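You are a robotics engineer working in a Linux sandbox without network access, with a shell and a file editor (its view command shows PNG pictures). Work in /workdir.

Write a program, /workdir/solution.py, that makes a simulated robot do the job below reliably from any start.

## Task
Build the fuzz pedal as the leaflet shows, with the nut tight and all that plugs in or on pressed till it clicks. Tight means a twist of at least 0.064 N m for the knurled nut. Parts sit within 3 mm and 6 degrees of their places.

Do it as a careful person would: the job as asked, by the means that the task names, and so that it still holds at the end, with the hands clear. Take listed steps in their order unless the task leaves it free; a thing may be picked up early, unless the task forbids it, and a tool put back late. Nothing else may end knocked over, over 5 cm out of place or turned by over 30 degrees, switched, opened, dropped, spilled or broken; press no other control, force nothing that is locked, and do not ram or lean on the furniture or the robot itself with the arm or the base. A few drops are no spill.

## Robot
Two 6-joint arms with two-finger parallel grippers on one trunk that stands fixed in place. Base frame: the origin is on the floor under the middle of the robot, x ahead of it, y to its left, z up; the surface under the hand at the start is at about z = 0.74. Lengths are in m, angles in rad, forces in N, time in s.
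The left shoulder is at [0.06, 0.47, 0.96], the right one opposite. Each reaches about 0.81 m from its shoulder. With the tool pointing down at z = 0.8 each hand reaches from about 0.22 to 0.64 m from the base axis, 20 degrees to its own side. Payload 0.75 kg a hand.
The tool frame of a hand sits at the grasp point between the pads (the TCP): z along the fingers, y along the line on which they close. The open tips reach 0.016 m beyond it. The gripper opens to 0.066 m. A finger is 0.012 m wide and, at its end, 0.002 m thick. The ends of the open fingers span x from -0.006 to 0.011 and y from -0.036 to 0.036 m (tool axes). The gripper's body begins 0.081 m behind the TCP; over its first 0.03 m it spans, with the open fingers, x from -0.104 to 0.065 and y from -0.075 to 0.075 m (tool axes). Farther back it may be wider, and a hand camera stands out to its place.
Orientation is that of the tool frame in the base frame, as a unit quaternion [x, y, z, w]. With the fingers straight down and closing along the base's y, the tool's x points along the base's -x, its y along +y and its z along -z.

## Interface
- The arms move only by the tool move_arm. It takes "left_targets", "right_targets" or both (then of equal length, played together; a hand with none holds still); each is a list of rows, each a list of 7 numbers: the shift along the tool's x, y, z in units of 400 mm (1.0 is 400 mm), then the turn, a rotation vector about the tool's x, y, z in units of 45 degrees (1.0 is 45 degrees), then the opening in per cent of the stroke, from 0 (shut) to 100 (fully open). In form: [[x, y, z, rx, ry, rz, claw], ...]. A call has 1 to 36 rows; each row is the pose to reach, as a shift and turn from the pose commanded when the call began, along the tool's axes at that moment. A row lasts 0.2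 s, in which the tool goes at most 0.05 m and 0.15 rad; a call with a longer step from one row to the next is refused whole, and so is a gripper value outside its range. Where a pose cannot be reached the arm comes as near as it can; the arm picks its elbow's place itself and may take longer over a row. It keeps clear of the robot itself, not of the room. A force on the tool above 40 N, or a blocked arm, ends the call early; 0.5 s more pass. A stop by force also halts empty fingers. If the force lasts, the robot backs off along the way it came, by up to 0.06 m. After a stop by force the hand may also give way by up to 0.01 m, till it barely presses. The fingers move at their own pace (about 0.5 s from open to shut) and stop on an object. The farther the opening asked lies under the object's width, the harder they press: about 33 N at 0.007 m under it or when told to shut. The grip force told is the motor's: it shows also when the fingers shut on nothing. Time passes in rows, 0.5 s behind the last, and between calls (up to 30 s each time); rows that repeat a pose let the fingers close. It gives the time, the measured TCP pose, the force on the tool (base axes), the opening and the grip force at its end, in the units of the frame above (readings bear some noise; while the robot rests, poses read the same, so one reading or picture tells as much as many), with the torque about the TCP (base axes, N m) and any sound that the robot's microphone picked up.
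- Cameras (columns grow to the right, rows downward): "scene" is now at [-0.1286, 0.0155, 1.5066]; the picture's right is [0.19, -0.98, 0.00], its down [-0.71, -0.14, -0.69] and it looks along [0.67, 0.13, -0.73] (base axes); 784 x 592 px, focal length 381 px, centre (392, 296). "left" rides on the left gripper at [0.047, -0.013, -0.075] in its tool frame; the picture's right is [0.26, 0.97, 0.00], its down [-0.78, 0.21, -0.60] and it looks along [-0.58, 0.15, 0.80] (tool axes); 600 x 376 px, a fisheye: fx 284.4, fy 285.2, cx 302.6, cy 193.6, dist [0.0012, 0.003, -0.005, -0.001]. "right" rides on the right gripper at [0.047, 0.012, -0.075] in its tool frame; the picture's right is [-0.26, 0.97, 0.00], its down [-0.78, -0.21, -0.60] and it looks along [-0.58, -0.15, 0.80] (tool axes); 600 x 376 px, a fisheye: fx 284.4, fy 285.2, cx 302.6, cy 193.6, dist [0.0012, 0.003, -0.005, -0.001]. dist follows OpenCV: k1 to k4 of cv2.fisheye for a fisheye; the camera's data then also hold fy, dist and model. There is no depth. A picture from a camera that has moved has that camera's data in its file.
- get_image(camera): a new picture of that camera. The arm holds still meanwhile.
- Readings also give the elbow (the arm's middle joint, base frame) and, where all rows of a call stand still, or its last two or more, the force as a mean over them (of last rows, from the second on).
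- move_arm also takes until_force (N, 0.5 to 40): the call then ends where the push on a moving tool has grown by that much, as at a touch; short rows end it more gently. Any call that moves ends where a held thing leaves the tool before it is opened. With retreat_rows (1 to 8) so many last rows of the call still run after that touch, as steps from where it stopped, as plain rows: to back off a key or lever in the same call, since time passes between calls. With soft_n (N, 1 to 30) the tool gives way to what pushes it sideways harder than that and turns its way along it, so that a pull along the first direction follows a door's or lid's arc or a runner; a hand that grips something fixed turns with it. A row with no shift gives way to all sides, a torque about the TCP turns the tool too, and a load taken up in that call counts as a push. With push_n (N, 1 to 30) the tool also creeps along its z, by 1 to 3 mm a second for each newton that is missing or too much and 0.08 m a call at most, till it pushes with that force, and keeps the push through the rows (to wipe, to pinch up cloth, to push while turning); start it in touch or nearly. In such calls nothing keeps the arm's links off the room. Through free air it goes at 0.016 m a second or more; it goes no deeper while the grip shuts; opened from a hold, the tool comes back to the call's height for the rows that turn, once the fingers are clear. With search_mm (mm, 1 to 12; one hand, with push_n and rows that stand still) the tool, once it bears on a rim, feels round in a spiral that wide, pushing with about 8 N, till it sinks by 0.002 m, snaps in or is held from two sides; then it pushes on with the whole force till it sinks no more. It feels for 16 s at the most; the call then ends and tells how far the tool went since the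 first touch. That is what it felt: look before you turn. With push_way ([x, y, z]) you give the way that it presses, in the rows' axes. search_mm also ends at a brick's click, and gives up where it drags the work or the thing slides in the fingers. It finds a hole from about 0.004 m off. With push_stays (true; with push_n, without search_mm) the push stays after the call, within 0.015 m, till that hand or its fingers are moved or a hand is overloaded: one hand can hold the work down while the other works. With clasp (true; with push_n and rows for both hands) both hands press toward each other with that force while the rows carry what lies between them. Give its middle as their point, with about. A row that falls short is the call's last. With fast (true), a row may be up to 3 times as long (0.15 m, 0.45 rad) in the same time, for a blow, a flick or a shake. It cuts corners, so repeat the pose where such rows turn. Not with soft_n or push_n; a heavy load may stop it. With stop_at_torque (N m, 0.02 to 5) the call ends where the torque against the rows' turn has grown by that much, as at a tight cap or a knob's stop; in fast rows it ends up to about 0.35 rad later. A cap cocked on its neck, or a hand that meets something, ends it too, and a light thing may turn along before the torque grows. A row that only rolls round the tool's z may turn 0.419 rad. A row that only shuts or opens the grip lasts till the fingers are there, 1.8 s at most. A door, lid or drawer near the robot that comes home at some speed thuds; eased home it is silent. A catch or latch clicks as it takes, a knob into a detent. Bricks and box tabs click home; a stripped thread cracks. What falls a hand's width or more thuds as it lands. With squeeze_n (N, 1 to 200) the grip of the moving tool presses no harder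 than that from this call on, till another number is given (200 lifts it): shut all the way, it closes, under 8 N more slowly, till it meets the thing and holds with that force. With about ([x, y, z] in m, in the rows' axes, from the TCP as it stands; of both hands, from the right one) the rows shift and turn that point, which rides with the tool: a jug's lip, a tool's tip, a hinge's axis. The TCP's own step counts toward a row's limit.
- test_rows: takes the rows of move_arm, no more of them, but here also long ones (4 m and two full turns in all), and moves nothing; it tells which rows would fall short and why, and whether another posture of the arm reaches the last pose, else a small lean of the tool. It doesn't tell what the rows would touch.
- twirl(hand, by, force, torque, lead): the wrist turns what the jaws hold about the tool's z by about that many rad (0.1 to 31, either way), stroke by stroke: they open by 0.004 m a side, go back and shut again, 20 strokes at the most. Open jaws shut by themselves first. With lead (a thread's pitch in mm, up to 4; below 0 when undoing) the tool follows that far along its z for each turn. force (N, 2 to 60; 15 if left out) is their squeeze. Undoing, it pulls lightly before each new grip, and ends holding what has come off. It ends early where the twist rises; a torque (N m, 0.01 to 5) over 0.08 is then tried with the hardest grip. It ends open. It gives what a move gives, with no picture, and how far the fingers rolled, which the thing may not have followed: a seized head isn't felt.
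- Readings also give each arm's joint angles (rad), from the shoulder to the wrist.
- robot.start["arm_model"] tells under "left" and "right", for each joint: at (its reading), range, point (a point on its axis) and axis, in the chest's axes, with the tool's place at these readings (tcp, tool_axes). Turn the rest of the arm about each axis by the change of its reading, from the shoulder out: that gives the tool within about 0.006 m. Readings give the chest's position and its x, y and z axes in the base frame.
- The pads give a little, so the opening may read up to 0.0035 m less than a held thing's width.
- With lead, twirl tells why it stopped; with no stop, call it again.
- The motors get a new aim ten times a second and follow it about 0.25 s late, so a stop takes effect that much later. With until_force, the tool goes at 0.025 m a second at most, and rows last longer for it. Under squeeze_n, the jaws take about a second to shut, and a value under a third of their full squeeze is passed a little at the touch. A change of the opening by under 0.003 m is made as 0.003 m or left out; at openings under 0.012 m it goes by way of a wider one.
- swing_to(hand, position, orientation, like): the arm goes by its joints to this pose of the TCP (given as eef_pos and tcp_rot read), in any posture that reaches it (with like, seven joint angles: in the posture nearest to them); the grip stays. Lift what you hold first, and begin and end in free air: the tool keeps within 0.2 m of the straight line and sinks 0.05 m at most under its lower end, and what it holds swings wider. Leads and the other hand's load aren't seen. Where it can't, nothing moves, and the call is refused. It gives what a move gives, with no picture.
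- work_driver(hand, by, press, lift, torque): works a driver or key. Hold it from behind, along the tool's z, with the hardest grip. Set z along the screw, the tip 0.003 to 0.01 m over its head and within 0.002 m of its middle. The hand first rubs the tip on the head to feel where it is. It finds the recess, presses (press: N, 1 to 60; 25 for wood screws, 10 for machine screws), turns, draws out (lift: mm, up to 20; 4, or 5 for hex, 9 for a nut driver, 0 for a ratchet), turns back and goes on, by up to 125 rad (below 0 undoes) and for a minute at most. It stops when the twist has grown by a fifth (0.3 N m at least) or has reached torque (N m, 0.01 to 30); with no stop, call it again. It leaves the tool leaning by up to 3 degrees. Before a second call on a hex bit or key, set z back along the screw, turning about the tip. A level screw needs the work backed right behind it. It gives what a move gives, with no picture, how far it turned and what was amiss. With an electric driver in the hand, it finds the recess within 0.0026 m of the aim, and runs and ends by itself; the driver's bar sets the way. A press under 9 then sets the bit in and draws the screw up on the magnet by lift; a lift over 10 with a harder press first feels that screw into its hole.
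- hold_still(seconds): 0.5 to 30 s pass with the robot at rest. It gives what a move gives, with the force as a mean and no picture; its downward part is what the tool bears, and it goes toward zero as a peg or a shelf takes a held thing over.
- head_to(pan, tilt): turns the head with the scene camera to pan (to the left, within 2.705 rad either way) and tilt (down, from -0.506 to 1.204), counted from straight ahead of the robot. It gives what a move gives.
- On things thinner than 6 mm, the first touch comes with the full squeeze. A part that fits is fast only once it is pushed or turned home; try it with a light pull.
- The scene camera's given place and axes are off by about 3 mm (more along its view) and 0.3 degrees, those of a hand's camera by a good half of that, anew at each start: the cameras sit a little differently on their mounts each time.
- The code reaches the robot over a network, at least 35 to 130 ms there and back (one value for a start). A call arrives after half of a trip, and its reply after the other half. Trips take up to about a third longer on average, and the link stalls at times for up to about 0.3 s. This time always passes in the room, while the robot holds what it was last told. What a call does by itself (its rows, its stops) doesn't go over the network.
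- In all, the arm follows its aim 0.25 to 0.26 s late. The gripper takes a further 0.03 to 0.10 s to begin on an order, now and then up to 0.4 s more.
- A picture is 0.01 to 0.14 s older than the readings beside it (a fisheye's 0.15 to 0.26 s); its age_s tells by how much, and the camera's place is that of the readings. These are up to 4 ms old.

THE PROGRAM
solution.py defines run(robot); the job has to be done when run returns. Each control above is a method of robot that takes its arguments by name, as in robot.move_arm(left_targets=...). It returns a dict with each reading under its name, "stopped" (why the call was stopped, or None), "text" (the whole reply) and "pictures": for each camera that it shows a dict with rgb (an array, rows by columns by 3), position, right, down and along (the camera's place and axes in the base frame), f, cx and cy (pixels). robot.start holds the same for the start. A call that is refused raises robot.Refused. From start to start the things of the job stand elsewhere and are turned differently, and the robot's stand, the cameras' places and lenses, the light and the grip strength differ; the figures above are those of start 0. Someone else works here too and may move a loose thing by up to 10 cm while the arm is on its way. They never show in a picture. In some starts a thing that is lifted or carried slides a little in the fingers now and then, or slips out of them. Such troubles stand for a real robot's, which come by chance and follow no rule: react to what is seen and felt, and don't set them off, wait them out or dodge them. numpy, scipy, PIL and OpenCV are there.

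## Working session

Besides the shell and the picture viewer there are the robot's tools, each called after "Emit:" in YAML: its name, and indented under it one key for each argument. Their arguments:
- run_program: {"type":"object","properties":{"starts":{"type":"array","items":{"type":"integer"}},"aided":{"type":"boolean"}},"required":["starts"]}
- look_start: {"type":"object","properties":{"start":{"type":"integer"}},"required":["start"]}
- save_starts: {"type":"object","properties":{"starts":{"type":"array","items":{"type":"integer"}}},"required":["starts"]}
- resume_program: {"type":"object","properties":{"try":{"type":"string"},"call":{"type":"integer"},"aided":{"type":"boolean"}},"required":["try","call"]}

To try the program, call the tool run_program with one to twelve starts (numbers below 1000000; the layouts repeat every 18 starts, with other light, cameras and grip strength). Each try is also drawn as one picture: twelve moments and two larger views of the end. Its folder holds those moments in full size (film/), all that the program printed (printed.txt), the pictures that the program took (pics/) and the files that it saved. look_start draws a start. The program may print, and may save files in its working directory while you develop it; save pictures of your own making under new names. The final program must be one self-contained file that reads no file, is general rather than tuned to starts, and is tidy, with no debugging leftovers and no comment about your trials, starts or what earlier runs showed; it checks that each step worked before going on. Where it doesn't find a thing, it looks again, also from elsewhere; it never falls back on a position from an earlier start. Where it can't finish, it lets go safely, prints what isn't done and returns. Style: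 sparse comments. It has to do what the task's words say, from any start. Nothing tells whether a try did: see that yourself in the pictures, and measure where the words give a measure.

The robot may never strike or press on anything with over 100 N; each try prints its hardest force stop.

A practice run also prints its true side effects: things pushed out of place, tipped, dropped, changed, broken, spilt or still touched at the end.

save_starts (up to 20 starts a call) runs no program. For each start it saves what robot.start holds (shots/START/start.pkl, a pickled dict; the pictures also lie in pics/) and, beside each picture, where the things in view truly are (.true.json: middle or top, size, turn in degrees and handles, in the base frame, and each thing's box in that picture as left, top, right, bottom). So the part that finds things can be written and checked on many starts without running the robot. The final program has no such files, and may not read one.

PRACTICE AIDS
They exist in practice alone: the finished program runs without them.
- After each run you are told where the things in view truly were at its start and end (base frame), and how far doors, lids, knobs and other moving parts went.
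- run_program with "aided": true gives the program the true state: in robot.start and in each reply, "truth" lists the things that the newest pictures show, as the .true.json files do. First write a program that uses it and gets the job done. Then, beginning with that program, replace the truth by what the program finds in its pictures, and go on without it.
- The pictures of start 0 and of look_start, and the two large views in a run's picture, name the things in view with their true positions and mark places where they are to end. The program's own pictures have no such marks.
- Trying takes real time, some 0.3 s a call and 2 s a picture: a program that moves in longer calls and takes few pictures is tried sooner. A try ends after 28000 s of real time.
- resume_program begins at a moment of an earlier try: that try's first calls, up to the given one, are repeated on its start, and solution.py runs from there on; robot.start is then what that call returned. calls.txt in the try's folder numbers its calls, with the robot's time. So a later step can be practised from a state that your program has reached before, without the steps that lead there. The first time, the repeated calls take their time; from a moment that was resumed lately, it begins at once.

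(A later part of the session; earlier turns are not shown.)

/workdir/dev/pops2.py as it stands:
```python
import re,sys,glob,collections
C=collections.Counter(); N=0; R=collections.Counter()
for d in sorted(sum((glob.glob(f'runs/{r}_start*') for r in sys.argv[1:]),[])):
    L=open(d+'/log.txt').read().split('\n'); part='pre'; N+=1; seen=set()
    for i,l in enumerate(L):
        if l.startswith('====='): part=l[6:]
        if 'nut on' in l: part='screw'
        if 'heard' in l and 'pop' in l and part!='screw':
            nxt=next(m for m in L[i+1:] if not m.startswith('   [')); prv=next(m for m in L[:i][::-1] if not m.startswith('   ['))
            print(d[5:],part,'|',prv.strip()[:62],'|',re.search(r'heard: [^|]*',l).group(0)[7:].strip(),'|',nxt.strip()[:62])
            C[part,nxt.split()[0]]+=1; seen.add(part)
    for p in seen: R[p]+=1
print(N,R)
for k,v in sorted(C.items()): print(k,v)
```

Emit:
run_program:
  starts: [186,187,188,189,190,191,192,193,194,195,196,197]

```text
start 186: the program ran to its end; ended at 1764 s after 1041 calls; force stops 0; side effects: none; picture: runs/080_start186/film.png
truly, at the start (base frame, m): pedal base middle [0.636, -0.188, 0.75], turned -180.0 degrees; pedal cover middle [0.579, -0.025, 0.755], turned -84.0 degrees; switch washer middle [0.554, -0.27, 0.754], turned -65.0 degrees; circuit board middle [0.529, 0.101, 0.756], turned -93.0 degrees; pedal battery middle [0.439, -0.08, 0.748], turned -71.0 degrees; transistor middle [0.44, 0.075, 0.745], turned -123.0 degrees; transistor middle [0.384, 0.252, 0.745], turned 56.0 degrees; white jack socket middle [0.437, 0.025, 0.747], turned 33.0 degrees; black jack socket middle [0.35, 0.031, 0.747], turned 53.0 degrees; red potentiometer middle [0.64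, 0.053, 0.748], turned -13.0 degrees; yellow potentiometer middle [0.315, 0.199, 0.748], turned 81.0 degrees; blue potentiometer middle [0.35, 0.137, 0.748], turned 101.0 degrees; foot switch middle [0.575, 0.234, 0.748], turned -30.0 degrees; knurled nut middle [0.59, -0.328, 0.744], turned -137.0 degrees; red knob middle [0.373, -0.267, 0.748], turned -121.0 degrees; yellow knob middle [0.391, -0.214, 0.748], turned -141.0 degrees
truly, at the end (base frame, m): pedal base middle [0.36, 0.114, 0.75], turned -157.0 degrees; pedal cover middle [0.361, 0.114, 0.76], turned -157.0 degrees; switch washer middle [0.352, 0.135, 0.776], turned -70.0 degrees; yellow potentiometer middle [0.369, 0.059, 0.773], turned -67.0 degrees; red knob middle [0.394, 0.07, 0.785], turned -156.0 degrees; yellow knob middle [0.369, 0.059, 0.785], turned -156.0 degrees; blue knob middle [0.372, 0.086, 0.785], turned -157.0 degrees; switch topper middle [0.352, 0.134, 0.797], turned -159.0 degrees; thumb nut middle [0.474, 0.602, 0.906], turned -90.0 degrees; black block middle [0.459, -0.463, 0.795], turned -90.0 degrees; red block middle [0.387, -0.535, 0.783], turned -86.0 degrees; guard cage middle [0.474, 0.67, 0.857], turned -90.0 degrees; yellow block middle [0.387, -0.463, 0.758], turned -89.0 degrees; teal block middle [0.459, -0.535, 0.77], turned -94.0 degrees; valve shield middle [0.474, 0.67, 0.838], turned -90.0 degrees; scrap tray middle [0.427, 0.442, 0.755], turned -90.0 degrees
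fitted 17 unlatched 0 pops 1 tight True real 1583 cpu 194 mem 330

start 187: the program ran to its end; ended at 1940 s after 1107 calls; force stops 0; side effects: none; picture: runs/080_start187/film.png
truly, at the start (base frame, m): pedal base middle [0.527, -0.155, 0.75], turned 91.0 degrees; pedal cover middle [0.357, -0.318, 0.755], turned -174.0 degrees; switch washer middle [0.602, -0.27, 0.754], turned -125.0 degrees; circuit board middle [0.478, -0.051, 0.756], turned -60.0 degrees; pedal battery middle [0.557, 0.059, 0.748], turned -82.0 degrees; transistor middle [0.616, -0.014, 0.745], turned 66.0 degrees; transistor middle [0.305, 0.074, 0.745], turned 136.0 degrees; white jack socket middle [0.381, -0.15, 0.747], turned -171.0 degrees; black jack socket middle [0.379, 0.108, 0.747], turned 40.0 degrees; red potentiometer middle [0.582, -0.072, 0.748], turned 47.0 degrees; yellow potentiometer middle [0.376, -0.023, 0.748], turned -106.0 degrees; blue potentiometer middle [0.686, 0.151, 0.748], turned -22.0 degrees; foot switch middle [0.535, 0.134, 0.748], turned -146.0 degrees; knurled nut middle [0.463, -0.336, 0.744], turned -46.0 degrees; red knob middle [0.427, -0.285, 0.748], turned 125.0 degrees; yellow knob middle [0.434, -0.382, 0.748], turned -13.0 degrees
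truly, at the end (base frame, m): pedal base middle [0.384, 0.043, 0.75], turned -66.0 degrees; pedal cover middle [0.385, 0.043, 0.76], turned -66.0 degrees; switch washer middle [0.365, 0.034, 0.776], turned -96.0 degrees; black jack socket middle [0.396, 0.031, 0.764], turned -65.0 degrees; knurled nut middle [0.364, 0.034, 0.782], turned 36.0 degrees; red knob middle [0.428, 0.078, 0.785], turned -66.0 degrees; yellow knob middle [0.439, 0.053, 0.785], turned -65.0 degrees; blue knob middle [0.412, 0.056, 0.785], turned -65.0 degrees; switch topper middle [0.364, 0.034, 0.797], turned 125.0 degrees; thumb nut middle [0.474, 0.502, 0.906], turned -90.0 degrees; guard cage middle [0.474, 0.57, 0.857], turned -90.0 degrees; valve shield middle [0.474, 0.57, 0.838], turned -90.0 degrees; black block middle [0.459, -0.563, 0.795], turned -90.0 degrees; yellow block middle [0.387, -0.563, 0.758], turned -89.0 degrees; red block middle [0.387, -0.635, 0.783], turned -86.0 degrees; red block middle [0.531, -0.563, 0.783], turned -92.0 degrees
fitted 17 unlatched 0 pops 2 tight True real 1777 cpu 305 mem 324

start 188: the program ran to its end; ended at 1559 s after 974 calls; force stops 0; side effects: none; picture: runs/080_start188/film.png
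truly, at the start (base frame, m): pedal base middle [0.429, -0.166, 0.75], turned 93.0 degrees; pedal cover middle [0.458, -0.442, 0.755], turned 81.0 degrees; switch washer middle [0.525, -0.248, 0.754], turned -68.0 degrees; circuit board middle [0.391, -0.085, 0.756], turned -92.0 degrees; pedal battery middle [0.294, 0.145, 0.748], turned 37.0 degrees; transistor middle [0.487, 0.118, 0.745], turned -163.0 degrees; transistor middle [0.373, 0.033, 0.745], turned 119.0 degrees; white jack socket middle [0.421, 0.156, 0.747], turned 137.0 degrees; black jack socket middle [0.253, 0.056, 0.747], turned -95.0 degrees; red potentiometer middle [0.376, 0.123, 0.748], turned 81.0 degrees; yellow potentiometer middle [0.479, -0.009, 0.748], turned 22.0 degrees; blue potentiometer middle [0.543, -0.132, 0.748], turned -129.0 degrees; foot switch middle [0.431, 0.045, 0.748], turned 96.0 degrees; knurled nut middle [0.369, -0.36, 0.744], turned 112.0 degrees; red knob middle [0.392, -0.312, 0.748], turned 56.0 degrees; yellow knob middle [0.606, -0.41, 0.748], turned 111.0 degrees
truly, at the end (base frame, m): pedal base middle [0.302, 0.032, 0.75], turned -3.0 degrees; pedal cover middle [0.303, 0.032, 0.76], turned -3.0 degrees; switch washer middle [0.301, 0.01, 0.776], turned 58.0 degrees; red potentiometer middle [0.292, 0.086, 0.774], turned -93.0 degrees; yellow potentiometer middle [0.319, 0.085, 0.773], turned -92.0 degrees; blue potentiometer middle [0.304, 0.062, 0.773], turned -93.0 degrees; knurled nut middle [0.301, 0.01, 0.782], turned 167.0 degrees; red knob middle [0.292, 0.086, 0.786], turned -1.0 degrees; yellow knob middle [0.319, 0.085, 0.785], turned -2.0 degrees; blue knob middle [0.304, 0.062, 0.785], turned -3.0 degrees; switch topper middle [0.301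, 0.01, 0.797], turned -120.0 degrees; thumb nut middle [0.374, 0.502, 0.906], turned -90.0 degrees; guard cage middle [0.374, 0.57, 0.857], turned -90.0 degrees; valve shield middle [0.374, 0.57, 0.838], turned -90.0 degrees; black block middle [0.359, -0.563, 0.795], turned -90.0 degrees; valve amplifier middle [0.412, 0.57, 0.826], turned -90.0 degrees
fitted 17 unlatched 0 pops 4 tight True real 1402 cpu 118 mem 322

start 189: the program ran to its end; ended at 1756 s after 995 calls; force stops 0; side effects: none; picture: runs/080_start189/film.png
truly, at the start (base frame, m): pedal base middle [0.439, -0.051, 0.75], turned -20.0 degrees; pedal cover middle [0.312, -0.186, 0.755], turned 13.0 degrees; switch washer middle [0.531, -0.216, 0.754], turned -108.0 degrees; circuit board middle [0.473, 0.121, 0.756], turned -108.0 degrees; pedal battery middle [0.513, 0.208, 0.748], turned -96.0 degrees; transistor middle [0.325, 0.168, 0.745], turned -15.0 degrees; transistor middle [0.323, 0.057, 0.745], turned -142.0 degrees; white jack socket middle [0.297, 0.269, 0.747], turned 59.0 degrees; black jack socket middle [0.478, 0.282, 0.747], turned 77.0 degrees; red potentiometer middle [0.58, -0.113, 0.748], turned 82.0 degrees; yellow potentiometer middle [0.391, 0.202, 0.748], turned 154.0 degrees; blue potentiometer middle [0.443, 0.357, 0.748], turned -85.0 degrees; foot switch middle [0.567, 0.066, 0.748], turned -128.0 degrees; knurled nut middle [0.522, -0.05, 0.744], turned 97.0 degrees; red knob middle [0.399, -0.173, 0.748], turned 110.0 degrees; yellow knob middle [0.394, -0.243, 0.748], turned -1.0 degrees
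truly, at the end (base frame, m): pedal base middle [0.362, -0.069, 0.75], turned 64.0 degrees; pedal cover middle [0.362, -0.069, 0.76], turned 64.0 degrees; switch washer middle [0.381, -0.078, 0.776], turned 34.0 degrees; circuit board middle [0.348, -0.062, 0.757], turned 64.0 degrees; pedal battery middle [0.41, -0.093, 0.757], turned 64.0 degrees; transistor middle [0.389, -0.062, 0.763], turned -25.0 degrees; transistor middle [0.373, -0.095, 0.763], turned -26.0 degrees; white jack socket middle [0.349, -0.08, 0.764], turned 64.0 degrees; foot switch middle [0.381, -0.078, 0.777], turned -116.0 degrees; knurled nut middle [0.381, -0.078, 0.782], turned 42.0 degrees; red knob middle [0.307, -0.057, 0.785], turned 64.0 degrees; yellow knob middle [0.319, -0.033, 0.785], turned 64.0 degrees; blue knob middle [0.335, -0.056, 0.785], turned 63.0 degrees; switch topper middle [0.381, -0.078, 0.797], turned -119.0 degrees; thumb nut middle [0.424, 0.652, 0.906], turned -90.0 degrees; black block middle [0.409, -0.413, 0.795], turned -90.0 degrees
fitted 17 unlatched 0 pops 0 tight True real 1514 cpu 193 mem 324

start 190: the program ran to its end; ended at 1733 s after 983 calls; force stops 0; side effects: none; picture: runs/080_start190/film.png
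truly, at the start (base frame, m): pedal base middle [0.392, -0.04, 0.75], turned -90.0 degrees; pedal cover middle [0.351, -0.206, 0.755], turned -176.0 degrees; switch washer middle [0.434, -0.156, 0.754], turned -111.0 degrees; circuit board middle [0.423, 0.036, 0.756], turned -86.0 degrees; pedal battery middle [0.427, 0.113, 0.748], turned 63.0 degrees; transistor middle [0.405, 0.175, 0.745], turned 64.0 degrees; transistor middle [0.306, 0.049, 0.745], turned -13.0 degrees; white jack socket middle [0.561, -0.074, 0.747], turned 174.0 degrees; black jack socket middle [0.531, 0.113, 0.747], turned 71.0 degrees; red potentiometer middle [0.27, 0.141, 0.748], turned 105.0 degrees; yellow potentiometer middle [0.504, -0.102, 0.748], turned -27.0 degrees; blue potentiometer middle [0.36, 0.183, 0.748], turned 95.0 degrees; foot switch middle [0.556, 0.259, 0.748], turned -46.0 degrees; knurled nut middle [0.58, -0.234, 0.744], turned 133.0 degrees; red knob middle [0.277, -0.063, 0.748], turned -2.0 degrees; yellow knob middle [0.507, -0.17, 0.748], turned -77.0 degrees
truly, at the end (base frame, m): pedal base middle [0.315, -0.052, 0.75], turned -167.0 degrees; pedal cover middle [0.316, -0.052, 0.76], turned -167.0 degrees; switch washer middle [0.31, -0.03, 0.776], turned -107.0 degrees; circuit board middle [0.319, -0.067, 0.757], turned -167.0 degrees; red potentiometer middle [0.341, -0.102, 0.773], turned 102.0 degrees; foot switch middle [0.31, -0.031, 0.777], turned 13.0 degrees; knurled nut middle [0.31, -0.031, 0.782], turned 90.0 degrees; red knob middle [0.341, -0.102, 0.785], turned -168.0 degrees; yellow knob middle [0.314, -0.108, 0.785], turned -165.0 degrees; blue knob middle [0.322, -0.081, 0.785], turned -167.0 degrees; switch topper middle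 [0.31, -0.031, 0.797], turned 133.0 degrees; thumb nut middle [0.374, 0.602, 0.906], turned -90.0 degrees; black block middle [0.359, -0.463, 0.795], turned -90.0 degrees; guard cage middle [0.374, 0.67, 0.857], turned -90.0 degrees; red block middle [0.431, -0.463, 0.783], turned -92.0 degrees; red block middle [0.287, -0.535, 0.783], turned -86.0 degrees
fitted 17 unlatched 0 pops 0 tight True real 2710 cpu 1362 mem 323

start 191: the program ran to its end; ended at 1823 s after 1080 calls; force stops 0; side effects: none; picture: runs/080_start191/film.png
truly, at the start (base frame, m): pedal base middle [0.444, 0.069, 0.75], turned 65.0 degrees; pedal cover middle [0.49, -0.043, 0.755], turned -92.0 degrees; switch washer middle [0.654, -0.074, 0.754], turned -96.0 degrees; circuit board middle [0.49, 0.185, 0.756], turned -94.0 degrees; pedal battery middle [0.359, -0.046, 0.748], turned -26.0 degrees; transistor middle [0.354, 0.279, 0.745], turned -67.0 degrees; transistor middle [0.536, 0.271, 0.745], turned -79.0 degrees; white jack socket middle [0.588, 0.248, 0.747], turned -34.0 degrees; black jack socket middle [0.648, 0.264, 0.747], turned -84.0 degrees; red potentiometer middle [0.603, 0.141, 0.748], turned 67.0 degrees; yellow potentiometer middle [0.569, 0.336, 0.748], turned 158.0 degrees; blue potentiometer middle [0.372, 0.232, 0.748], turned -127.0 degrees; foot switch middle [0.318, 0.184, 0.748], turned -169.0 degrees; knurled nut middle [0.645, 0.051, 0.744], turned -124.0 degrees; red knob middle [0.623, -0.235, 0.748], turned -59.0 degrees; yellow knob middle [0.596, -0.003, 0.748], turned -65.0 degrees
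truly, at the end (base frame, m): pedal base middle [0.394, 0.088, 0.75], turned 89.0 degrees; pedal cover middle [0.394, 0.088, 0.76], turned 89.0 degrees; switch washer middle [0.416, 0.088, 0.776], turned -91.0 degrees; white jack socket middle [0.388, 0.072, 0.764], turned 89.0 degrees; red potentiometer middle [0.34, 0.075, 0.773], turned 0.0 degrees; knurled nut middle [0.416, 0.088, 0.782], turned 46.0 degrees; red knob middle [0.34, 0.075, 0.785], turned 89.0 degrees; yellow knob middle [0.34, 0.102, 0.785], turned 90.0 degrees; blue knob middle [0.364, 0.089, 0.785], turned 91.0 degrees; switch topper middle [0.416, 0.088, 0.797], turned -82.0 degrees; red block middle [0.387, -0.435, 0.783], turned -86.0 degrees; thumb nut middle [0.474, 0.702, 0.906], turned -90.0 degrees; black block middle [0.459, -0.363, 0.795], turned -90.0 degrees; teal block middle [0.459, -0.435, 0.77], turned -94.0 degrees; yellow block middle [0.387, -0.363, 0.758], turned -89.0 degrees; scrap tray middle [0.427, 0.542, 0.755], turned -90.0 degrees
fitted 17 unlatched 0 pops 0 tight True real 1596 cpu 190 mem 345

start 192: the program ran to its end; ended at 1691 s after 1008 calls; force stops 0; side effects: none; picture: runs/080_start192/film.png
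truly, at the start (base frame, m): pedal base middle [0.467, -0.163, 0.75], turned -89.0 degrees; pedal cover middle [0.492, -0.248, 0.755], turned -90.0 degrees; switch washer middle [0.46, -0.354, 0.754], turned -71.0 degrees; circuit board middle [0.477, -0.064, 0.756], turned -113.0 degrees; pedal battery middle [0.628, -0.106, 0.748], turned 50.0 degrees; transistor middle [0.398, 0.172, 0.745], turned 148.0 degrees; transistor middle [0.333, 0.132, 0.745], turned 168.0 degrees; white jack socket middle [0.574, -0.121, 0.747], turned 56.0 degrees; black jack socket middle [0.471, 0.159, 0.747], turned -50.0 degrees; red potentiometer middle [0.65, 0.123, 0.748], turned 19.0 degrees; yellow potentiometer middle [0.565, 0.083, 0.748], turned -156.0 degrees; blue potentiometer middle [0.477, 0.069, 0.748], turned -13.0 degrees; foot switch middle [0.34, 0.071, 0.748], turned -170.0 degrees; knurled nut middle [0.56, -0.422, 0.744], turned 158.0 degrees; red knob middle [0.326, -0.272, 0.748], turned 88.0 degrees; yellow knob middle [0.542, -0.306, 0.748], turned 157.0 degrees
truly, at the end (base frame, m): pedal base middle [0.344, -0.087, 0.75], turned 180.0 degrees; pedal cover middle [0.344, -0.087, 0.76], turned 180.0 degrees; switch washer middle [0.345, -0.064, 0.776], turned -149.0 degrees; circuit board middle [0.344, -0.102, 0.757], turned 179.0 degrees; pedal battery middle [0.344, -0.032, 0.757], turned 180.0 degrees; transistor middle [0.363, -0.065, 0.763], turned -91.0 degrees; transistor middle [0.326, -0.065, 0.763], turned 90.0 degrees; white jack socket middle [0.36, -0.093, 0.764], turned 179.0 degrees; black jack socket middle [0.328, -0.093, 0.764], turned 180.0 degrees; red potentiometer middle [0.357, -0.141, 0.773], turned 89.0 degrees; yellow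 potentiometer middle [0.33, -0.141, 0.773], turned -91.0 degrees; blue potentiometer middle [0.344, -0.117, 0.773], turned 91.0 degrees; foot switch middle [0.344, -0.065, 0.777], turned 179.0 degrees; knurled nut middle [0.344, -0.065, 0.782], turned 35.0 degrees; red knob middle [0.357, -0.141, 0.785], turned 180.0 degrees; yellow knob middle [0.33, -0.141, 0.785], turned 179.0 degrees
fitted 17 unlatched 0 pops 1 tight True real 1503 cpu 176 mem 322

start 193: the program ran to its end; ended at 1520 s after 924 calls; force stops 0; side effects: none; picture: runs/080_start193/film.png
truly, at the start (base frame, m): pedal base middle [0.398, -0.12, 0.75], turned -90.0 degrees; pedal cover middle [0.419, -0.221, 0.755], turned -95.0 degrees; switch washer middle [0.471, -0.315, 0.754], turned -87.0 degrees; circuit board middle [0.419, -0.044, 0.756], turned -88.0 degrees; pedal battery middle [0.396, 0.1, 0.748], turned -49.0 degrees; transistor middle [0.237, 0.093, 0.745], turned 95.0 degrees; transistor middle [0.212, -0.039, 0.745], turned 36.0 degrees; white jack socket middle [0.425, 0.015, 0.747], turned 12.0 degrees; black jack socket middle [0.522, -0.018, 0.747], turned 18.0 degrees; red potentiometer middle [0.327, 0.025, 0.748], turned 157.0 degrees; yellow potentiometer middle [0.329, 0.11, 0.748], turned -12.0 degrees; blue potentiometer middle [0.246, 0.129, 0.748], turned -165.0 degrees; foot switch middle [0.516, -0.134, 0.748], turned -76.0 degrees; knurled nut middle [0.393, -0.287, 0.744], turned -19.0 degrees; red knob middle [0.431, -0.403, 0.748], turned 140.0 degrees; yellow knob middle [0.529, -0.265, 0.748], turned -113.0 degrees
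truly, at the end (base frame, m): pedal base middle [0.393, -0.118, 0.75], turned -92.0 degrees; pedal cover middle [0.393, -0.118, 0.76], turned -92.0 degrees; switch washer middle [0.371, -0.118, 0.776], turned -59.0 degrees; circuit board middle [0.409, -0.119, 0.757], turned -92.0 degrees; pedal battery middle [0.339, -0.116, 0.757], turned -92.0 degrees; transistor middle [0.372, -0.099, 0.763], turned 86.0 degrees; transistor middle [0.371, -0.136, 0.763], turned -91.0 degrees; white jack socket middle [0.4, -0.103, 0.764], turned -93.0 degrees; black jack socket middle [0.399, -0.135, 0.764], turned -92.0 degrees; red potentiometer middle [0.448, -0.107, 0.773], turned -4.0 degrees; yellow potentiometer middle [0.447, -0.134, 0.773], turned -93.0 degrees; blue potentiometer middle [0.423, -0.119, 0.773], turned -3.0 degrees; knurled nut middle [0.371, -0.117, 0.782], turned 6.0 degrees; red knob middle [0.448, -0.107, 0.785], turned -93.0 degrees; yellow knob middle [0.447, -0.134, 0.785], turned -92.0 degrees; blue knob middle [0.423, -0.119, 0.785], turned -92.0 degrees
fitted 17 unlatched 0 pops 2 tight True real 1419 cpu 167 mem 326

start 194: the program ran to its end; ended at 1685 s after 1002 calls; force stops 0; side effects: none; picture: runs/080_start194/film.png
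truly, at the start (base frame, m): pedal base middle [0.448, -0.029, 0.75], turned -95.0 degrees; pedal cover middle [0.45, -0.141, 0.755], turned -92.0 degrees; switch washer middle [0.509, -0.262, 0.754], turned -95.0 degrees; circuit board middle [0.476, 0.102, 0.756], turned -90.0 degrees; pedal battery middle [0.286, 0.044, 0.748], turned -92.0 degrees; transistor middle [0.531, 0.194, 0.745], turned 131.0 degrees; transistor middle [0.61, 0.267, 0.745], turned 57.0 degrees; white jack socket middle [0.515, 0.037, 0.747], turned -37.0 degrees; black jack socket middle [0.577, -0.106, 0.747], turned -117.0 degrees; red potentiometer middle [0.33, 0.216, 0.748], turned -110.0 degrees; yellow potentiometer middle [0.349, 0.061, 0.748], turned 174.0 degrees; blue potentiometer middle [0.38, 0.16, 0.748], turned -167.0 degrees; foot switch middle [0.337, -0.152, 0.748], turned -78.0 degrees; knurled nut middle [0.341, -0.257, 0.744], turned 126.0 degrees; red knob middle [0.453, -0.27, 0.748], turned -64.0 degrees; yellow knob middle [0.356, -0.205, 0.748], turned -82.0 degrees
truly, at the end (base frame, m): pedal base middle [0.341, -0.061, 0.75], turned -85.0 degrees; pedal cover middle [0.341, -0.061, 0.76], turned -85.0 degrees; switch washer middle [0.319, -0.063, 0.776], turned -25.0 degrees; black jack socket middle [0.348, -0.076, 0.764], turned -84.0 degrees; red potentiometer middle [0.393, -0.042, 0.773], turned -85.0 degrees; yellow potentiometer middle [0.396, -0.069, 0.773], turned 5.0 degrees; knurled nut middle [0.319, -0.063, 0.782], turned 16.0 degrees; red knob middle [0.393, -0.042, 0.785], turned -85.0 degrees; yellow knob middle [0.396, -0.069, 0.785], turned -84.0 degrees; blue knob middle [0.371, -0.058, 0.785], turned -85.0 degrees; switch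 topper middle [0.319, -0.063, 0.797], turned -116.0 degrees; thumb nut middle [0.424, 0.602, 0.906], turned -90.0 degrees; black block middle [0.409, -0.463, 0.795], turned -90.0 degrees; guard cage middle [0.424, 0.67, 0.857], turned -90.0 degrees; red block middle [0.337, -0.535, 0.783], turned -86.0 degrees; red block middle [0.481, -0.463, 0.783], turned -92.0 degrees
fitted 17 unlatched 0 pops 0 tight True real 1561 cpu 220 mem 348

start 195: the program ran to its end; ended at 1759 s after 974 calls; force stops 0; side effects: none; picture: runs/080_start195/film.png
truly, at the start (base frame, m): pedal base middle [0.287, -0.105, 0.75], turned 5.0 degrees; pedal cover middle [0.47, -0.148, 0.755], turned -91.0 degrees; switch washer middle [0.523, -0.236, 0.754], turned -73.0 degrees; circuit board middle [0.489, 0.093, 0.756], turned -98.0 degrees; pedal battery middle [0.416, 0.231, 0.748], turned 29.0 degrees; transistor middle [0.333, 0.167, 0.745], turned -110.0 degrees; transistor middle [0.446, -0.058, 0.745], turned -61.0 degrees; white jack socket middle [0.262, 0.092, 0.747], turned -18.0 degrees; black jack socket middle [0.494, 0.171, 0.747], turned 3.0 degrees; red potentiometer middle [0.579, 0.142, 0.748], turned 71.0 degrees; yellow potentiometer middle [0.433, 0.013, 0.748], turned -177.0 degrees; blue potentiometer middle [0.348, 0.078, 0.748], turned -52.0 degrees; foot switch middle [0.511, 0.239, 0.748], turned 83.0 degrees; knurled nut middle [0.549, -0.309, 0.744], turned 135.0 degrees; red knob middle [0.38, -0.076, 0.748], turned -177.0 degrees; yellow knob middle [0.435, -0.306, 0.748], turned -178.0 degrees
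truly, at the end (base frame, m): pedal base middle [0.312, -0.091, 0.75], turned -1.0 degrees; pedal cover middle [0.312, -0.091, 0.76], turned -2.0 degrees; switch washer middle [0.311, -0.113, 0.776], turned 149.0 degrees; pedal battery middle [0.31, -0.146, 0.757], turned -1.0 degrees; foot switch middle [0.311, -0.113, 0.777], turned 88.0 degrees; knurled nut middle [0.311, -0.113, 0.782], turned 140.0 degrees; red knob middle [0.299, -0.037, 0.785], turned -2.0 degrees; yellow knob middle [0.326, -0.038, 0.785], turned -2.0 degrees; blue knob middle [0.312, -0.061, 0.785], turned -1.0 degrees; switch topper middle [0.311, -0.113, 0.797], turned -26.0 degrees; thumb nut middle [0.424, 0.602, 0.906], turned -90.0 degrees; black block middle [0.409, -0.463, 0.795], turned -90.0 degrees; guard cage middle [0.424, 0.67, 0.857], turned -90.0 degrees; red block middle [0.337, -0.535, 0.783], turned -86.0 degrees; teal block middle [0.409, -0.535, 0.77], turned -94.0 degrees; red block middle [0.481, -0.463, 0.783], turned -92.0 degrees
fitted 17 unlatched 0 pops 1 tight True real 1661 cpu 233 mem 329

start 196: the program ran to its end; ended at 1601 s after 941 calls; force stops 0; side effects: none; picture: runs/080_start196/film.png
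truly, at the start (base frame, m): pedal base middle [0.442, -0.09, 0.75], turned -90.0 degrees; pedal cover middle [0.44, -0.18, 0.755], turned -81.0 degrees; switch washer middle [0.491, -0.258, 0.754], turned -85.0 degrees; circuit board middle [0.433, 0.014, 0.756], turned -110.0 degrees; pedal battery middle [0.279, -0.038, 0.748], turned 138.0 degrees; transistor middle [0.475, 0.175, 0.745], turned -37.0 degrees; transistor middle [0.534, 0.142, 0.745], turned 10.0 degrees; white jack socket middle [0.319, 0.076, 0.747], turned 12.0 degrees; black jack socket middle [0.371, 0.168, 0.747], turned 139.0 degrees; red potentiometer middle [0.562, -0.042, 0.748], turned 34.0 degrees; yellow potentiometer middle [0.426, 0.105, 0.748], turned 38.0 degrees; blue potentiometer middle [0.558, 0.034, 0.748], turned -69.0 degrees; foot switch middle [0.567, 0.222, 0.748], turned -1.0 degrees; knurled nut middle [0.371, -0.267, 0.744], turned -155.0 degrees; red knob middle [0.499, -0.323, 0.748], turned 142.0 degrees; yellow knob middle [0.549, -0.151, 0.748], turned -51.0 degrees
truly, at the end (base frame, m): pedal base middle [0.347, -0.093, 0.75], turned -63.0 degrees; pedal cover middle [0.347, -0.093, 0.76], turned -63.0 degrees; switch washer middle [0.327, -0.103, 0.776], turned -63.0 degrees; circuit board middle [0.361, -0.086, 0.757], turned -63.0 degrees; pedal battery middle [0.298, -0.118, 0.757], turned -63.0 degrees; transistor middle [0.319, -0.087, 0.763], turned 116.0 degrees; red potentiometer middle [0.389, -0.057, 0.773], turned -153.0 degrees; yellow potentiometer middle [0.401, -0.081, 0.773], turned -63.0 degrees; blue potentiometer middle [0.374, -0.08, 0.773], turned -154.0 degrees; foot switch middle [0.327, -0.103, 0.777], turned -63.0 degrees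; knurled nut middle [0.327, -0.103, 0.782], turned 54.0 degrees; red knob middle [0.389, -0.057, 0.785], turned -63.0 degrees; yellow knob middle [0.401, -0.081, 0.785], turned -63.0 degrees; blue knob middle [0.374, -0.08, 0.785], turned -62.0 degrees; switch topper middle [0.327, -0.103, 0.797], turned 73.0 degrees; thumb nut middle [0.424, 0.552, 0.906], turned -90.0 degrees
fitted 17 unlatched 0 pops 0 tight True real 1344 cpu 138 mem 328

start 197: the program ran to its end; ended at 1408 s after 859 calls; force stops 0; side effects: none; picture: runs/080_start197/film.png
truly, at the start (base frame, m): pedal base middle [0.451, -0.074, 0.75], turned -87.0 degrees; pedal cover middle [0.457, -0.169, 0.755], turned -103.0 degrees; switch washer middle [0.479, -0.266, 0.754], turned -104.0 degrees; circuit board middle [0.404, 0.047, 0.756], turned -109.0 degrees; pedal battery middle [0.339, 0.191, 0.748], turned -31.0 degrees; transistor middle [0.256, 0.067, 0.745], turned 109.0 degrees; transistor middle [0.582, -0.042, 0.745], turned -108.0 degrees; white jack socket middle [0.511, 0.061, 0.747], turned 24.0 degrees; black jack socket middle [0.451, 0.13, 0.747], turned 175.0 degrees; red potentiometer middle [0.503, 0.17, 0.748], turned 0.0 degrees; yellow potentiometer middle [0.271, 0.024, 0.748], turned 14.0 degrees; blue potentiometer middle [0.377, -0.261, 0.748], turned 55.0 degrees; foot switch middle [0.333, -0.035, 0.748], turned 96.0 degrees; knurled nut middle [0.451, -0.339, 0.744], turned 49.0 degrees; red knob middle [0.328, -0.334, 0.748], turned -97.0 degrees; yellow knob middle [0.561, -0.284, 0.748], turned 81.0 degrees
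truly, at the end (base frame, m): pedal base middle [0.35, -0.036, 0.75], turned -117.0 degrees; pedal cover middle [0.35, -0.037, 0.76], turned -117.0 degrees; switch washer middle [0.33, -0.027, 0.776], turned -86.0 degrees; circuit board middle [0.364, -0.043, 0.757], turned -116.0 degrees; pedal battery middle [0.301, -0.012, 0.757], turned -117.0 degrees; transistor middle [0.338, -0.01, 0.763], turned -116.0 degrees; transistor middle [0.322, -0.043, 0.763], turned 64.0 degrees; white jack socket middle [0.362, -0.025, 0.764], turned -117.0 degrees; black jack socket middle [0.348, -0.053, 0.764], turned -116.0 degrees; red potentiometer middle [0.404, -0.048, 0.773], turned -116.0 degrees; yellow potentiometer middle [0.392, -0.073, 0.773], turned -27.0 degrees; blue potentiometer middle [0.377, -0.05, 0.773], turned 153.0 degrees; foot switch middle [0.33, -0.027, 0.777], turned 64.0 degrees; knurled nut middle [0.33, -0.027, 0.782], turned 59.0 degrees; red knob middle [0.404, -0.048, 0.785], turned -117.0 degrees; yellow knob middle [0.392, -0.073, 0.785], turned -116.0 degrees
fitted 17 unlatched 0 pops 2 tight True real 1404 cpu 179 mem 325
```

```bash
cd /workdir && python3 dev/pops2.py 080; grep -E "CRASH|BAFFLED|DISOWN|Trouble|FEEL|came loose" runs/080_start*/log.txt | cut -c1-220
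```

```text
080_start187 cap | PRESS 8 [ 0.76 -1.52 -0.01] [ 1.6  3.  12.1] | pop | let go 0.0318 0.1
080_start188 blue knob | ENTER 8.3 [-0.86  0.79 12.29] [-1.2 -1.9 11.1] | pop | FEEL 12.3 [-0.69 -0.39  1.27]
080_start188 yellow knob | ENTER 3.7 [0.07 0.08 5.99] [ 0.1 -0.3  4.9] | pop | ENTER -1.0 [0.64 0.95 1.72] [-0.2 -1.7  4.9]
080_start188 red knob | ABOVE [-0.9  -0.44 14.71] | pop | ENTER 8.3 [-0.37  3.25 12.61] [-1.4 -2.3  4.1]
080_start192 cap | ENTER 2.5 [-0.17 -0.57  1.88] [ 0.8 -0.5  2.1] | pop | ENTER -1.0 [ 0.07 -0.36  1.41] [-2.4 -5.7  3.8]
080_start193 black jack | PRESS 20 [-0.49  0.13 -0.27] [ 3.2  0.6 22.7] | pop | let go 0.0247 0.1
080_start195 red knob | PRESS 14 [-0.81  0.45 -1.54] [ 1.4  2.8 15.7] | pop | let go 0.0286 0.1
080_start197 black jack | PRESS 20 [ 0.02 -0.05 -0.61] [-0.6 -0.1 19.1] | pop | let go 0.0248 0.0
080_start197 nut | ENTER -1.0 [-0.11 -1.12 -1.98] [-2.9 -4.2  2.8] | pop | let go 0.0307 0.1
12 Counter({'cap': 2, 'red knob': 2, 'black jack': 2, 'blue knob': 1, 'yellow knob': 1, 'nut': 1})
('black jack', 'let') 2
('blue knob', 'FEEL') 1
('cap', 'ENTER') 1
('cap', 'let') 1
('nut', 'let') 1
('red knob', 'ENTER') 1
('red knob', 'let') 1
('yellow knob', 'ENTER') 1
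runs/080_start186/log.txt:Trouble with fitting the battery: the battery is not where it was
runs/080_start186/log.txt:Trouble with fitting the transistor 1: the transistor 1 does not go home
runs/080_start186/log.txt:Trouble with fitting the cover: the cover is not in the fingers
runs/080_start186/log.txt:Trouble with fitting the cover: the cover is not in the fingers
runs/080_start186/log.txt:Trouble with tightening the nut: stopped in row 7 (left hand): the held thing left the tool; the commanded pose is now the measured one
runs/080_start186/log.txt:Trouble with tightening the nut: stopped in row 11 (left hand): the held thing left the tool; the commanded pose is now the measured one
runs/080_start186/log.txt:FEEL 11.4 [-0.39 -0.23  6.74]
runs/080_start187/log.txt:FEEL 5.5 [ 0.53 -2.07  2.02]
runs/080_start187/log.txt:FEEL 6.1 [-1.44  1.45  0.92]
runs/080_start187/log.txt:Trouble with fitting the transistor 2: the transistor 2 is not where it was
runs/080_start187/log.txt:Trouble with tightening the nut: stopped in row 9 (left hand): the held thing left the tool; the commanded pose is now the measured one
runs/080_start187/log.txt:Trouble with tightening the nut: stopped in row 4 (left hand): the held thing left the tool; the commanded pose is now the measured one
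runs/080_start187/log.txt:FEEL 5.9 [ 1.17 -1.1   3.39]
runs/080_start188/log.txt:FEEL 12.3 [-0.69 -0.39  1.27]
runs/080_start189/log.txt:Trouble with fitting the transistor 2: the transistor 2 is not where it was
runs/080_start189/log.txt:Trouble with fitting the red pot: stopped in row 30 (right hand): the held thing left the tool; the commanded pose is now the measured one
runs/080_start189/log.txt:Trouble with fitting the switch: the switch is not where it was
runs/080_start189/log.txt:Trouble with tightening the nut: stopped in row 10 (right hand): the held thing left the tool; the commanded pose is now the measured one
runs/080_start189/log.txt:Trouble with tightening the nut: stopped in row 10 (right hand): the held thing left the tool; the commanded pose is now the measured one
runs/080_start189/log.txt:Trouble with tightening the nut: stopped in row 11 (right hand): the held thing left the tool; the commanded pose is now the measured one
runs/080_start189/log.txt:Trouble with tightening the nut: the pedal is not where it was
runs/080_start189/log.txt:Trouble with tightening the nut: stopped in row 8 (right hand): the held thing left the tool; the commanded pose is now the measured one
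runs/080_start189/log.txt:Trouble with tightening the nut: the pedal is not where it was
runs/080_start189/log.txt:FEEL 11.5 [-0.6   0.28 -0.  ]
runs/080_start189/log.txt:Trouble with fitting the red knob: the red knob cannot be brought to its place as it is held
runs/080_start190/log.txt:Trouble with fitting the transistor 1: the transistor 1 is not where it was
runs/080_start190/log.txt:Trouble with fitting the white jack: the white jack does not go home
runs/080_start190/log.txt:Trouble with tightening the nut: stopped in row 7 (right hand): the held thing left the tool; the commanded pose is now the measured one
runs/080_start190/log.txt:FEEL 12.0 [0.09 0.48 1.21]
runs/080_start190/log.txt:FEEL 10.8 [-0.25 -1.24 -0.44]
runs/080_start190/log.txt:BAFFLED red knob True
runs/080_start190/log.txt:BAFFLED red knob False
runs/080_start191/log.txt:Trouble with fitting the battery: the battery does not go home
runs/080_start191/log.txt:Trouble with fitting the white jack: the white jack sits badly in the fingers
runs/080_start191/log.txt:Trouble with fitting the cover: stopped in row 6 (right hand): the held thing left the tool; the commanded pose is now the measured one
runs/080_start191/log.txt:Trouble with fitting the cover: the cover is not in the fingers
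runs/080_start191/log.txt:Trouble with fitting the cover: the cover is not in the fingers
runs/080_start192/log.txt:Trouble with fitting the white jack: the white jack sits badly in the fingers
runs/080_start192/log.txt:Trouble with tightening the nut: stopped in row 4 (right hand): the held thing left the tool; the commanded pose is now the measured one
runs/080_start192/log.txt:Trouble with fitting the blue knob: the blue knob is not where it was
runs/080_start192/log.txt:FEEL 9.3 [-0.23 -0.45 -1.  ]
runs/080_start193/log.txt:Trouble with tightening the nut: stopped in row 9 (right hand): the held thing left the tool; the commanded pose is now the measured one
runs/080_start194/log.txt:FEEL 6.8 [-1.53  0.1   2.55]
runs/080_start194/log.txt:Trouble with fitting the white jack: the white jack does not go home
runs/080_start194/log.txt:Trouble with tightening the nut: stopped in row 9 (right hand): the held thing left the tool; the commanded pose is now the measured one
runs/080_start194/log.txt:Trouble with tightening the nut: the pedal is not where it was
runs/080_start194/log.txt:FEEL 11.0 [0.15 0.69 1.37]
runs/080_start195/log.txt:Trouble with fitting the transistor 2: the transistor 2 does not go home
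runs/080_start195/log.txt:Trouble with fitting the black jack: the black jack needs another grasp
runs/080_start195/log.txt:FEEL 9.7 [-0.48  0.91 -0.48]
runs/080_start196/log.txt:Trouble with fitting the battery: the battery is not where it was
runs/080_start196/log.txt:Trouble with fitting the white jack: the white jack is not in the fingers
runs/080_start196/log.txt:Trouble with fitting the red pot: the red pot is not where it was
runs/080_start197/log.txt:Trouble with placing the base: the switch is not where it was
```

```bash
cd /workdir && grep -E "rises" runs/080_start*/log.txt | cut -c1-260; python3 dev/sm.py 080 | tail -60
```

```text
runs/080_start186/log.txt:   rises [ 0.13  0.09  0.06  0.01 -0.01  0.12  0.11  0.13  0.15  0.11  0.12  0.13  0.1   0.12  0.22] 0.0192 28 0.060155448432823444
runs/080_start187/log.txt:   rises [ 0.07  0.07  0.09  0.06  0.09  0.09  0.18  0.12  0.11  0.07  0.12  0.08  0.08  0.01 -0.02  0.05  0.16  0.21  0.23] 0.0192 48 0.07258441091504472
runs/080_start188/log.txt:   rises [ 0.02  0.04  0.06  0.06  0.04  0.08  0.05  0.06  0.01  0.04  0.07  0.08  0.    0.04  0.07  0.07  0.06  0.03 -0.02  0.06  0.05  0.04  0.    0.03  0.08  0.06  0.06  0.04  0.12  0.07  0.06  0.09  0.09
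runs/080_start189/log.txt:   rises [0.11 0.14 0.15 0.09 0.12 0.28] 0.0196 11 0.049426241378450676
runs/080_start190/log.txt:   rises [0.12 0.09 0.13 0.11 0.17 0.14] 0.0198 11 0.052728669793800545
runs/080_start191/log.txt:   rises [0.06 0.08 0.1  0.12 0.09 0.07 0.09 0.17 0.07 0.14 0.15] 0.0199 22 0.06482706224755927
runs/080_start192/log.txt:   rises [0.1  0.07 0.13 0.1  0.13 0.12 0.16 0.15] 0.0194 15 0.06045743378358616
runs/080_start193/log.txt:   rises [0.01 0.08 0.11 0.15 0.11 0.11 0.11 0.13 0.17] 0.0198 16 0.058589779177851666
runs/080_start194/log.txt:   rises [0.15 0.1  0.12 0.14 0.08 0.14 0.15 0.13 0.14] 0.0199 15 0.06066057372397618
runs/080_start195/log.txt:   rises [0.08 0.06 0.07 0.12 0.09 0.15 0.09 0.07 0.15 0.23] 0.0192 21 0.06996111908594671
runs/080_start196/log.txt:   rises [ 0.12  0.14  0.1   0.11  0.12  0.12  0.09  0.12  0.14  0.03 -0.01  0.31  0.32] 0.0192 32 0.0792449957505802
runs/080_start197/log.txt:   rises [ 0.07  0.05  0.02 -0.    0.09  0.11  0.09  0.15  0.04  0.23  0.24] 0.0192 29 0.060019446869248164
080_start186 pre:TpTp | battery:[battery is not where it was] ?TEs | tr1:TpTpTE [transistor 1 does not go home] p?TEs | tr2:TpTpTEs | bpot:TpTEs | ypot:TpTpTEs | rpot:TpTpTEs | switch:TpTpTEs | cover:TpT [cover is not in fingers] ?T*?TE | washer:TE | nut:TpTEPs [stopped in row 7 (left hand): held t]  [stopped in row 11 (left hand): held ]  7.69 0.04,0.09,0.04,0.11 | cap:TpTE!s! | bknob:@-5 | yknob:TEEfs | rknob:TpTEs
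080_start187 pre:Tp | battery:TpTEEfs | board:TESEEfs | tr1:TpTpTEs | tr2:Tp [transistor 2 is not where it was] ?TpTEs | wjack:TpTEs | bpot:TpTpTEs | ypot:TpTEs | rpot:TpTpTEs | switch:TpTEs | cover:TE | washer:TE | nut:TE [stopped in row 9 (left hand): held t]  [stopped in row 4 (left hand): held t] Ps 7.88 0.1,0.02,0.04,0.06 | cap:TESEEfPs!s! | bknob:TpTEEs | yknob:TpTEs | rknob:TpTEEs
080_start188 pre:Tp | tr1:TpTEs | tr2:TpTEs | bjack:TpTEs | bpot:TpTEs | ypot:TpTpTEs | rpot:TpTEs | switch:TpTEs | cover:TE | washer:TEkkk | nut:TEP!s! 7.5 0.06,0.07,0.09,0.02 | cap:TE!s! | bknob:TEEPfss | yknob:TpTEEPss@4 | rknob:TEPsEs
080_start189 pre:Tp | battery:TpTEs | tr1:TpTEs | tr2:Tp [transistor 2 is not where it was] ?TEs | bpot:TpTEs | ypot:TpTEs | rpot:TpT [stopped in row 30 (right hand): held] ?TpTSEs | switch:[switch is not where it was] ?TpTpTEs | cover:TEE | washer:TE | nut:TE [stopped in row 10 (right hand): held] * [stopped in row 11 (right hand): held]  [pedal is not where it was] ? [stopped in row 8 (right hand): held ] *? 7.31 0.07,0.08,0.04,0.09 | cap:TE!s! | bknob:TEEfs | yknob:@3 | rknob:T [red knob cannot be brought to its pl] p?TEs
080_start190 pre:Tp | tr1:[transistor 1 is not where it was] ?TpTEs | tr2:TpTpTEs | wjack:TpTE [white jack does not go home] p?TEs | bpot:TpTpTEs | ypot:TpTpTEs | rpot:TpTpTEs | switch:TpTpTEs | cover:TE | washer:TE | nut:TE [stopped in row 7 (right hand): held ]  7.69 0.08,0.08,0.1,0.03 | cap:TEE!s! | bknob:TEEfs | yknob:TEEfs | rknob:?TEs
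080_start191 pre:Tp | battery:TE [battery does not go home] p?TEs | tr1:TpTEs | tr2:TpTEs | bjack:TpTEs | wjack:T [white jack sits badly in fingers] p?TEs | bpot:TpTEs | ypot:TpTpTEs | rpot:TpTpTEs | switch:TpTpTEs | cover:T [stopped in row 6 (right hand): held ] ?T [cover is not in fingers] ?T*?TE | washer:TEk | nut:TpTE 7.5 0.07,0.05,0.07,0.05 | cap:TpTEE!s! | bknob:TEEs | yknob:TpTEEs@9 | rknob:@-4
080_start192 pre:Tp | battery:TpTEs | tr1:TpTpTEs | tr2:TpTpTEs | bjack:TpTEs | wjack:T [white jack sits badly in fingers] p?TEs | bpot:TpTpTEs | ypot:TpTpTEs | rpot:TpTpTEs | switch:TpTpTEs | cover:TE | washer:TE | nut:TE(chk 0.21) [stopped in row 4 (right hand): held ]  7.88 0.04,0.06,0.06,0.08 | cap:TEPs!s! | bknob:[blue knob is not where it was] ?TEs | yknob:TEEfs | rknob:TEEs
080_start193 battery:TpTEs | board:TEEs | tr1:TpTpTEs | tr2:TpTEs | bjack:TSSEsP!s! | bpot:TpTpTEs | ypot:TpTEs | rpot:TpTEs | switch:TpTEs | cover:TE | washer:TE | nut:TEP [stopped in row 9 (right hand): held ] !s! 7.31 0.06,0.07,0.05,0.01 | cap:TE!s! | bknob:TEEs | rknob:@-4
080_start194 pre:Tp | board:TEEfs | tr1:TpTpTEs | tr2:TpTEs | wjack:TE [white jack does not go home] p?TEs | bpot:TpTEs | ypot:TpTEs | rpot:TpTEs | switch:TpTEs | cover:TE | washer:TE | nut:TE [stopped in row 9 (right hand): held ]  [pedal is not where it was] ? 7.69 0.06,0.05,0.1,0.06 | cap:TE!s! | bknob:TpTEEfs | yknob:TEEs
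080_start195 pre:?Tp | battery:TpTEs | tr1:TpTEs | tr2:TpTE [transistor 2 does not go home] p?TEs | bjack:[black jack needs another grasp] TpTEs | wjack:TpTEs | bpot:TpTEs | ypot:TpTEs | rpot:TpTpTEs | switch:TpTpTEs | cover:TE | washer:TE | nut:TE 7.5 0.05,0.01,0.08,0.1 | cap:TE!s! | bknob:TEEs | yknob:TEEs | rknob:TEEfsP@-9@-4!s!
080_start196 pre:Tp | battery:[battery is not where it was] ?TEs | tr1:TpTpTEs | tr2:TpTpTEs | bjack:TpTEs | wjack:T [white jack is not in fingers] ?TEs | bpot:TpTpTEs | ypot:TpTEs | rpot:Tp [red pot is not where it was] ?TpTEs | switch:TpTpTEs | cover:TE | washer:TEk | nut:TE 7.5 0.11,0.11,0.11,0.12 | cap:TE!s! | bknob:TEEs
080_start197 pre:[switch is not where it was] ?Tp | board:TESEs | tr1:TpTpTEs | tr2:TpTEs | bjack:P!s! | bpot:TpTEs | ypot:TpTEs | rpot:TpTEs | switch:TpTEs | cover:TE | washer:TEk | nut:TEPs 7.5 0.12,0.08,0.1,0.1 | cap:TEE!s!
```

```bash
cd /workdir && grep -n "===== red knob" runs/080_start190/log.txt; sed -n '/===== red knob/,$p' runs/080_start190/log.txt | cut -c1-200 | head -70
```

```text
628:===== red knob
===== red knob
BAFFLED red knob True
      orient red knob [-0.  -0.2]
  note 193 search red knob score 0.75 d [ 0.68 -0.7   0.78] [0. 0. 0.]
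     up [ 0. -0.  1.] False
      orient red knob [-0.   -0.27]
  note 194 search red knob score 0.76 d [ 0.85 -0.18  0.78] [0. 0. 0.]
     up [0. 0. 1.] False
   neighbour base 0.63
BAFFLED red knob False
DRAG True [ -0. -35.   0.] [ -5.23 -23.79  -0.08] [-0.1  0.3  0.3]
      orient red knob [-0.   -0.35]
  note 195 search red knob score 0.82 d [ -5.7  -26.24  -0.02] [0. 0. 0.]
     up [-0. -0.  1.] False
      orient red knob [-0.   -0.38]
  note 196 search red knob score 0.86 d [ -5.92 -26.37  -0.04] [0. 0. 0.]
     up [-0. -0.  1.] False
   neighbour base 0.64
  note 197 locate red knob score 0.77 d [ 0.25  0.39 -0.03] [-0.02 -0.17 -1.51]
straddle [ 0.5  -0.6   0.05]
take right red knob miss [ 1.43 -0.49  0.66] tilt 7
gap 0.0163 0.0182 29.1 miss [ 1.43 -0.49  0.66]
  note 198 inspect True red knob score 0.62 d [ 0.55 -0.06  0.  ] [0.01 0.01 0.02]
      pointer -1.4
      unmoved 0.44 0.45
  note 199 inspect True red knob score 0.44 d [0.11 0.04 0.07] [ 0.05 -0.15  0.03]
      pointer -2.1
  note 200 sight base score 0.56 d [-0.68  0.85 -0.8 ] [ 0.36  0.32 -0.22]
      load on pedal [ 0.01 -0.08 29.12  0.48 -0.04  0.51]
      unmoved 0.36 0.36
  note 201 inspect True red knob score 0.36 d [0.06 0.02 0.04] [ 0.01 -0.1  -0.01]
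      pointer -2.3
  note 202 sight base score 0.57 d [ 0.51 -0.12  0.01] [ 0.06 -0.03  0.17]
      load on pedal [ 0.42 -0.71 21.94  0.09 -0.16  0.22]
ABOVE [-0.44  0.67 15.23]
ENTER 8.3 [-0.12 -0.22  8.28] [-0.1 -0.3  1.3]
ENTER 3.7 [-0.5   0.04  3.61] [-2.5 -3.4  1.3]
ENTER -1.0 [0.21 0.24 1.56] [-0.7  0.   8.7]
   [976 move_arm] heard: snap
PRESS 8 [-0.2  -0.23  0.76] [ 0.4 -0.2 12.9]
let go 0.0213 0.1
  note 203 point red knob score 0.00 d [0. 0. 0.] [ 0.    0.   -0.77]
== checkpoint 982 red knob t=1725.6 real=2708
```

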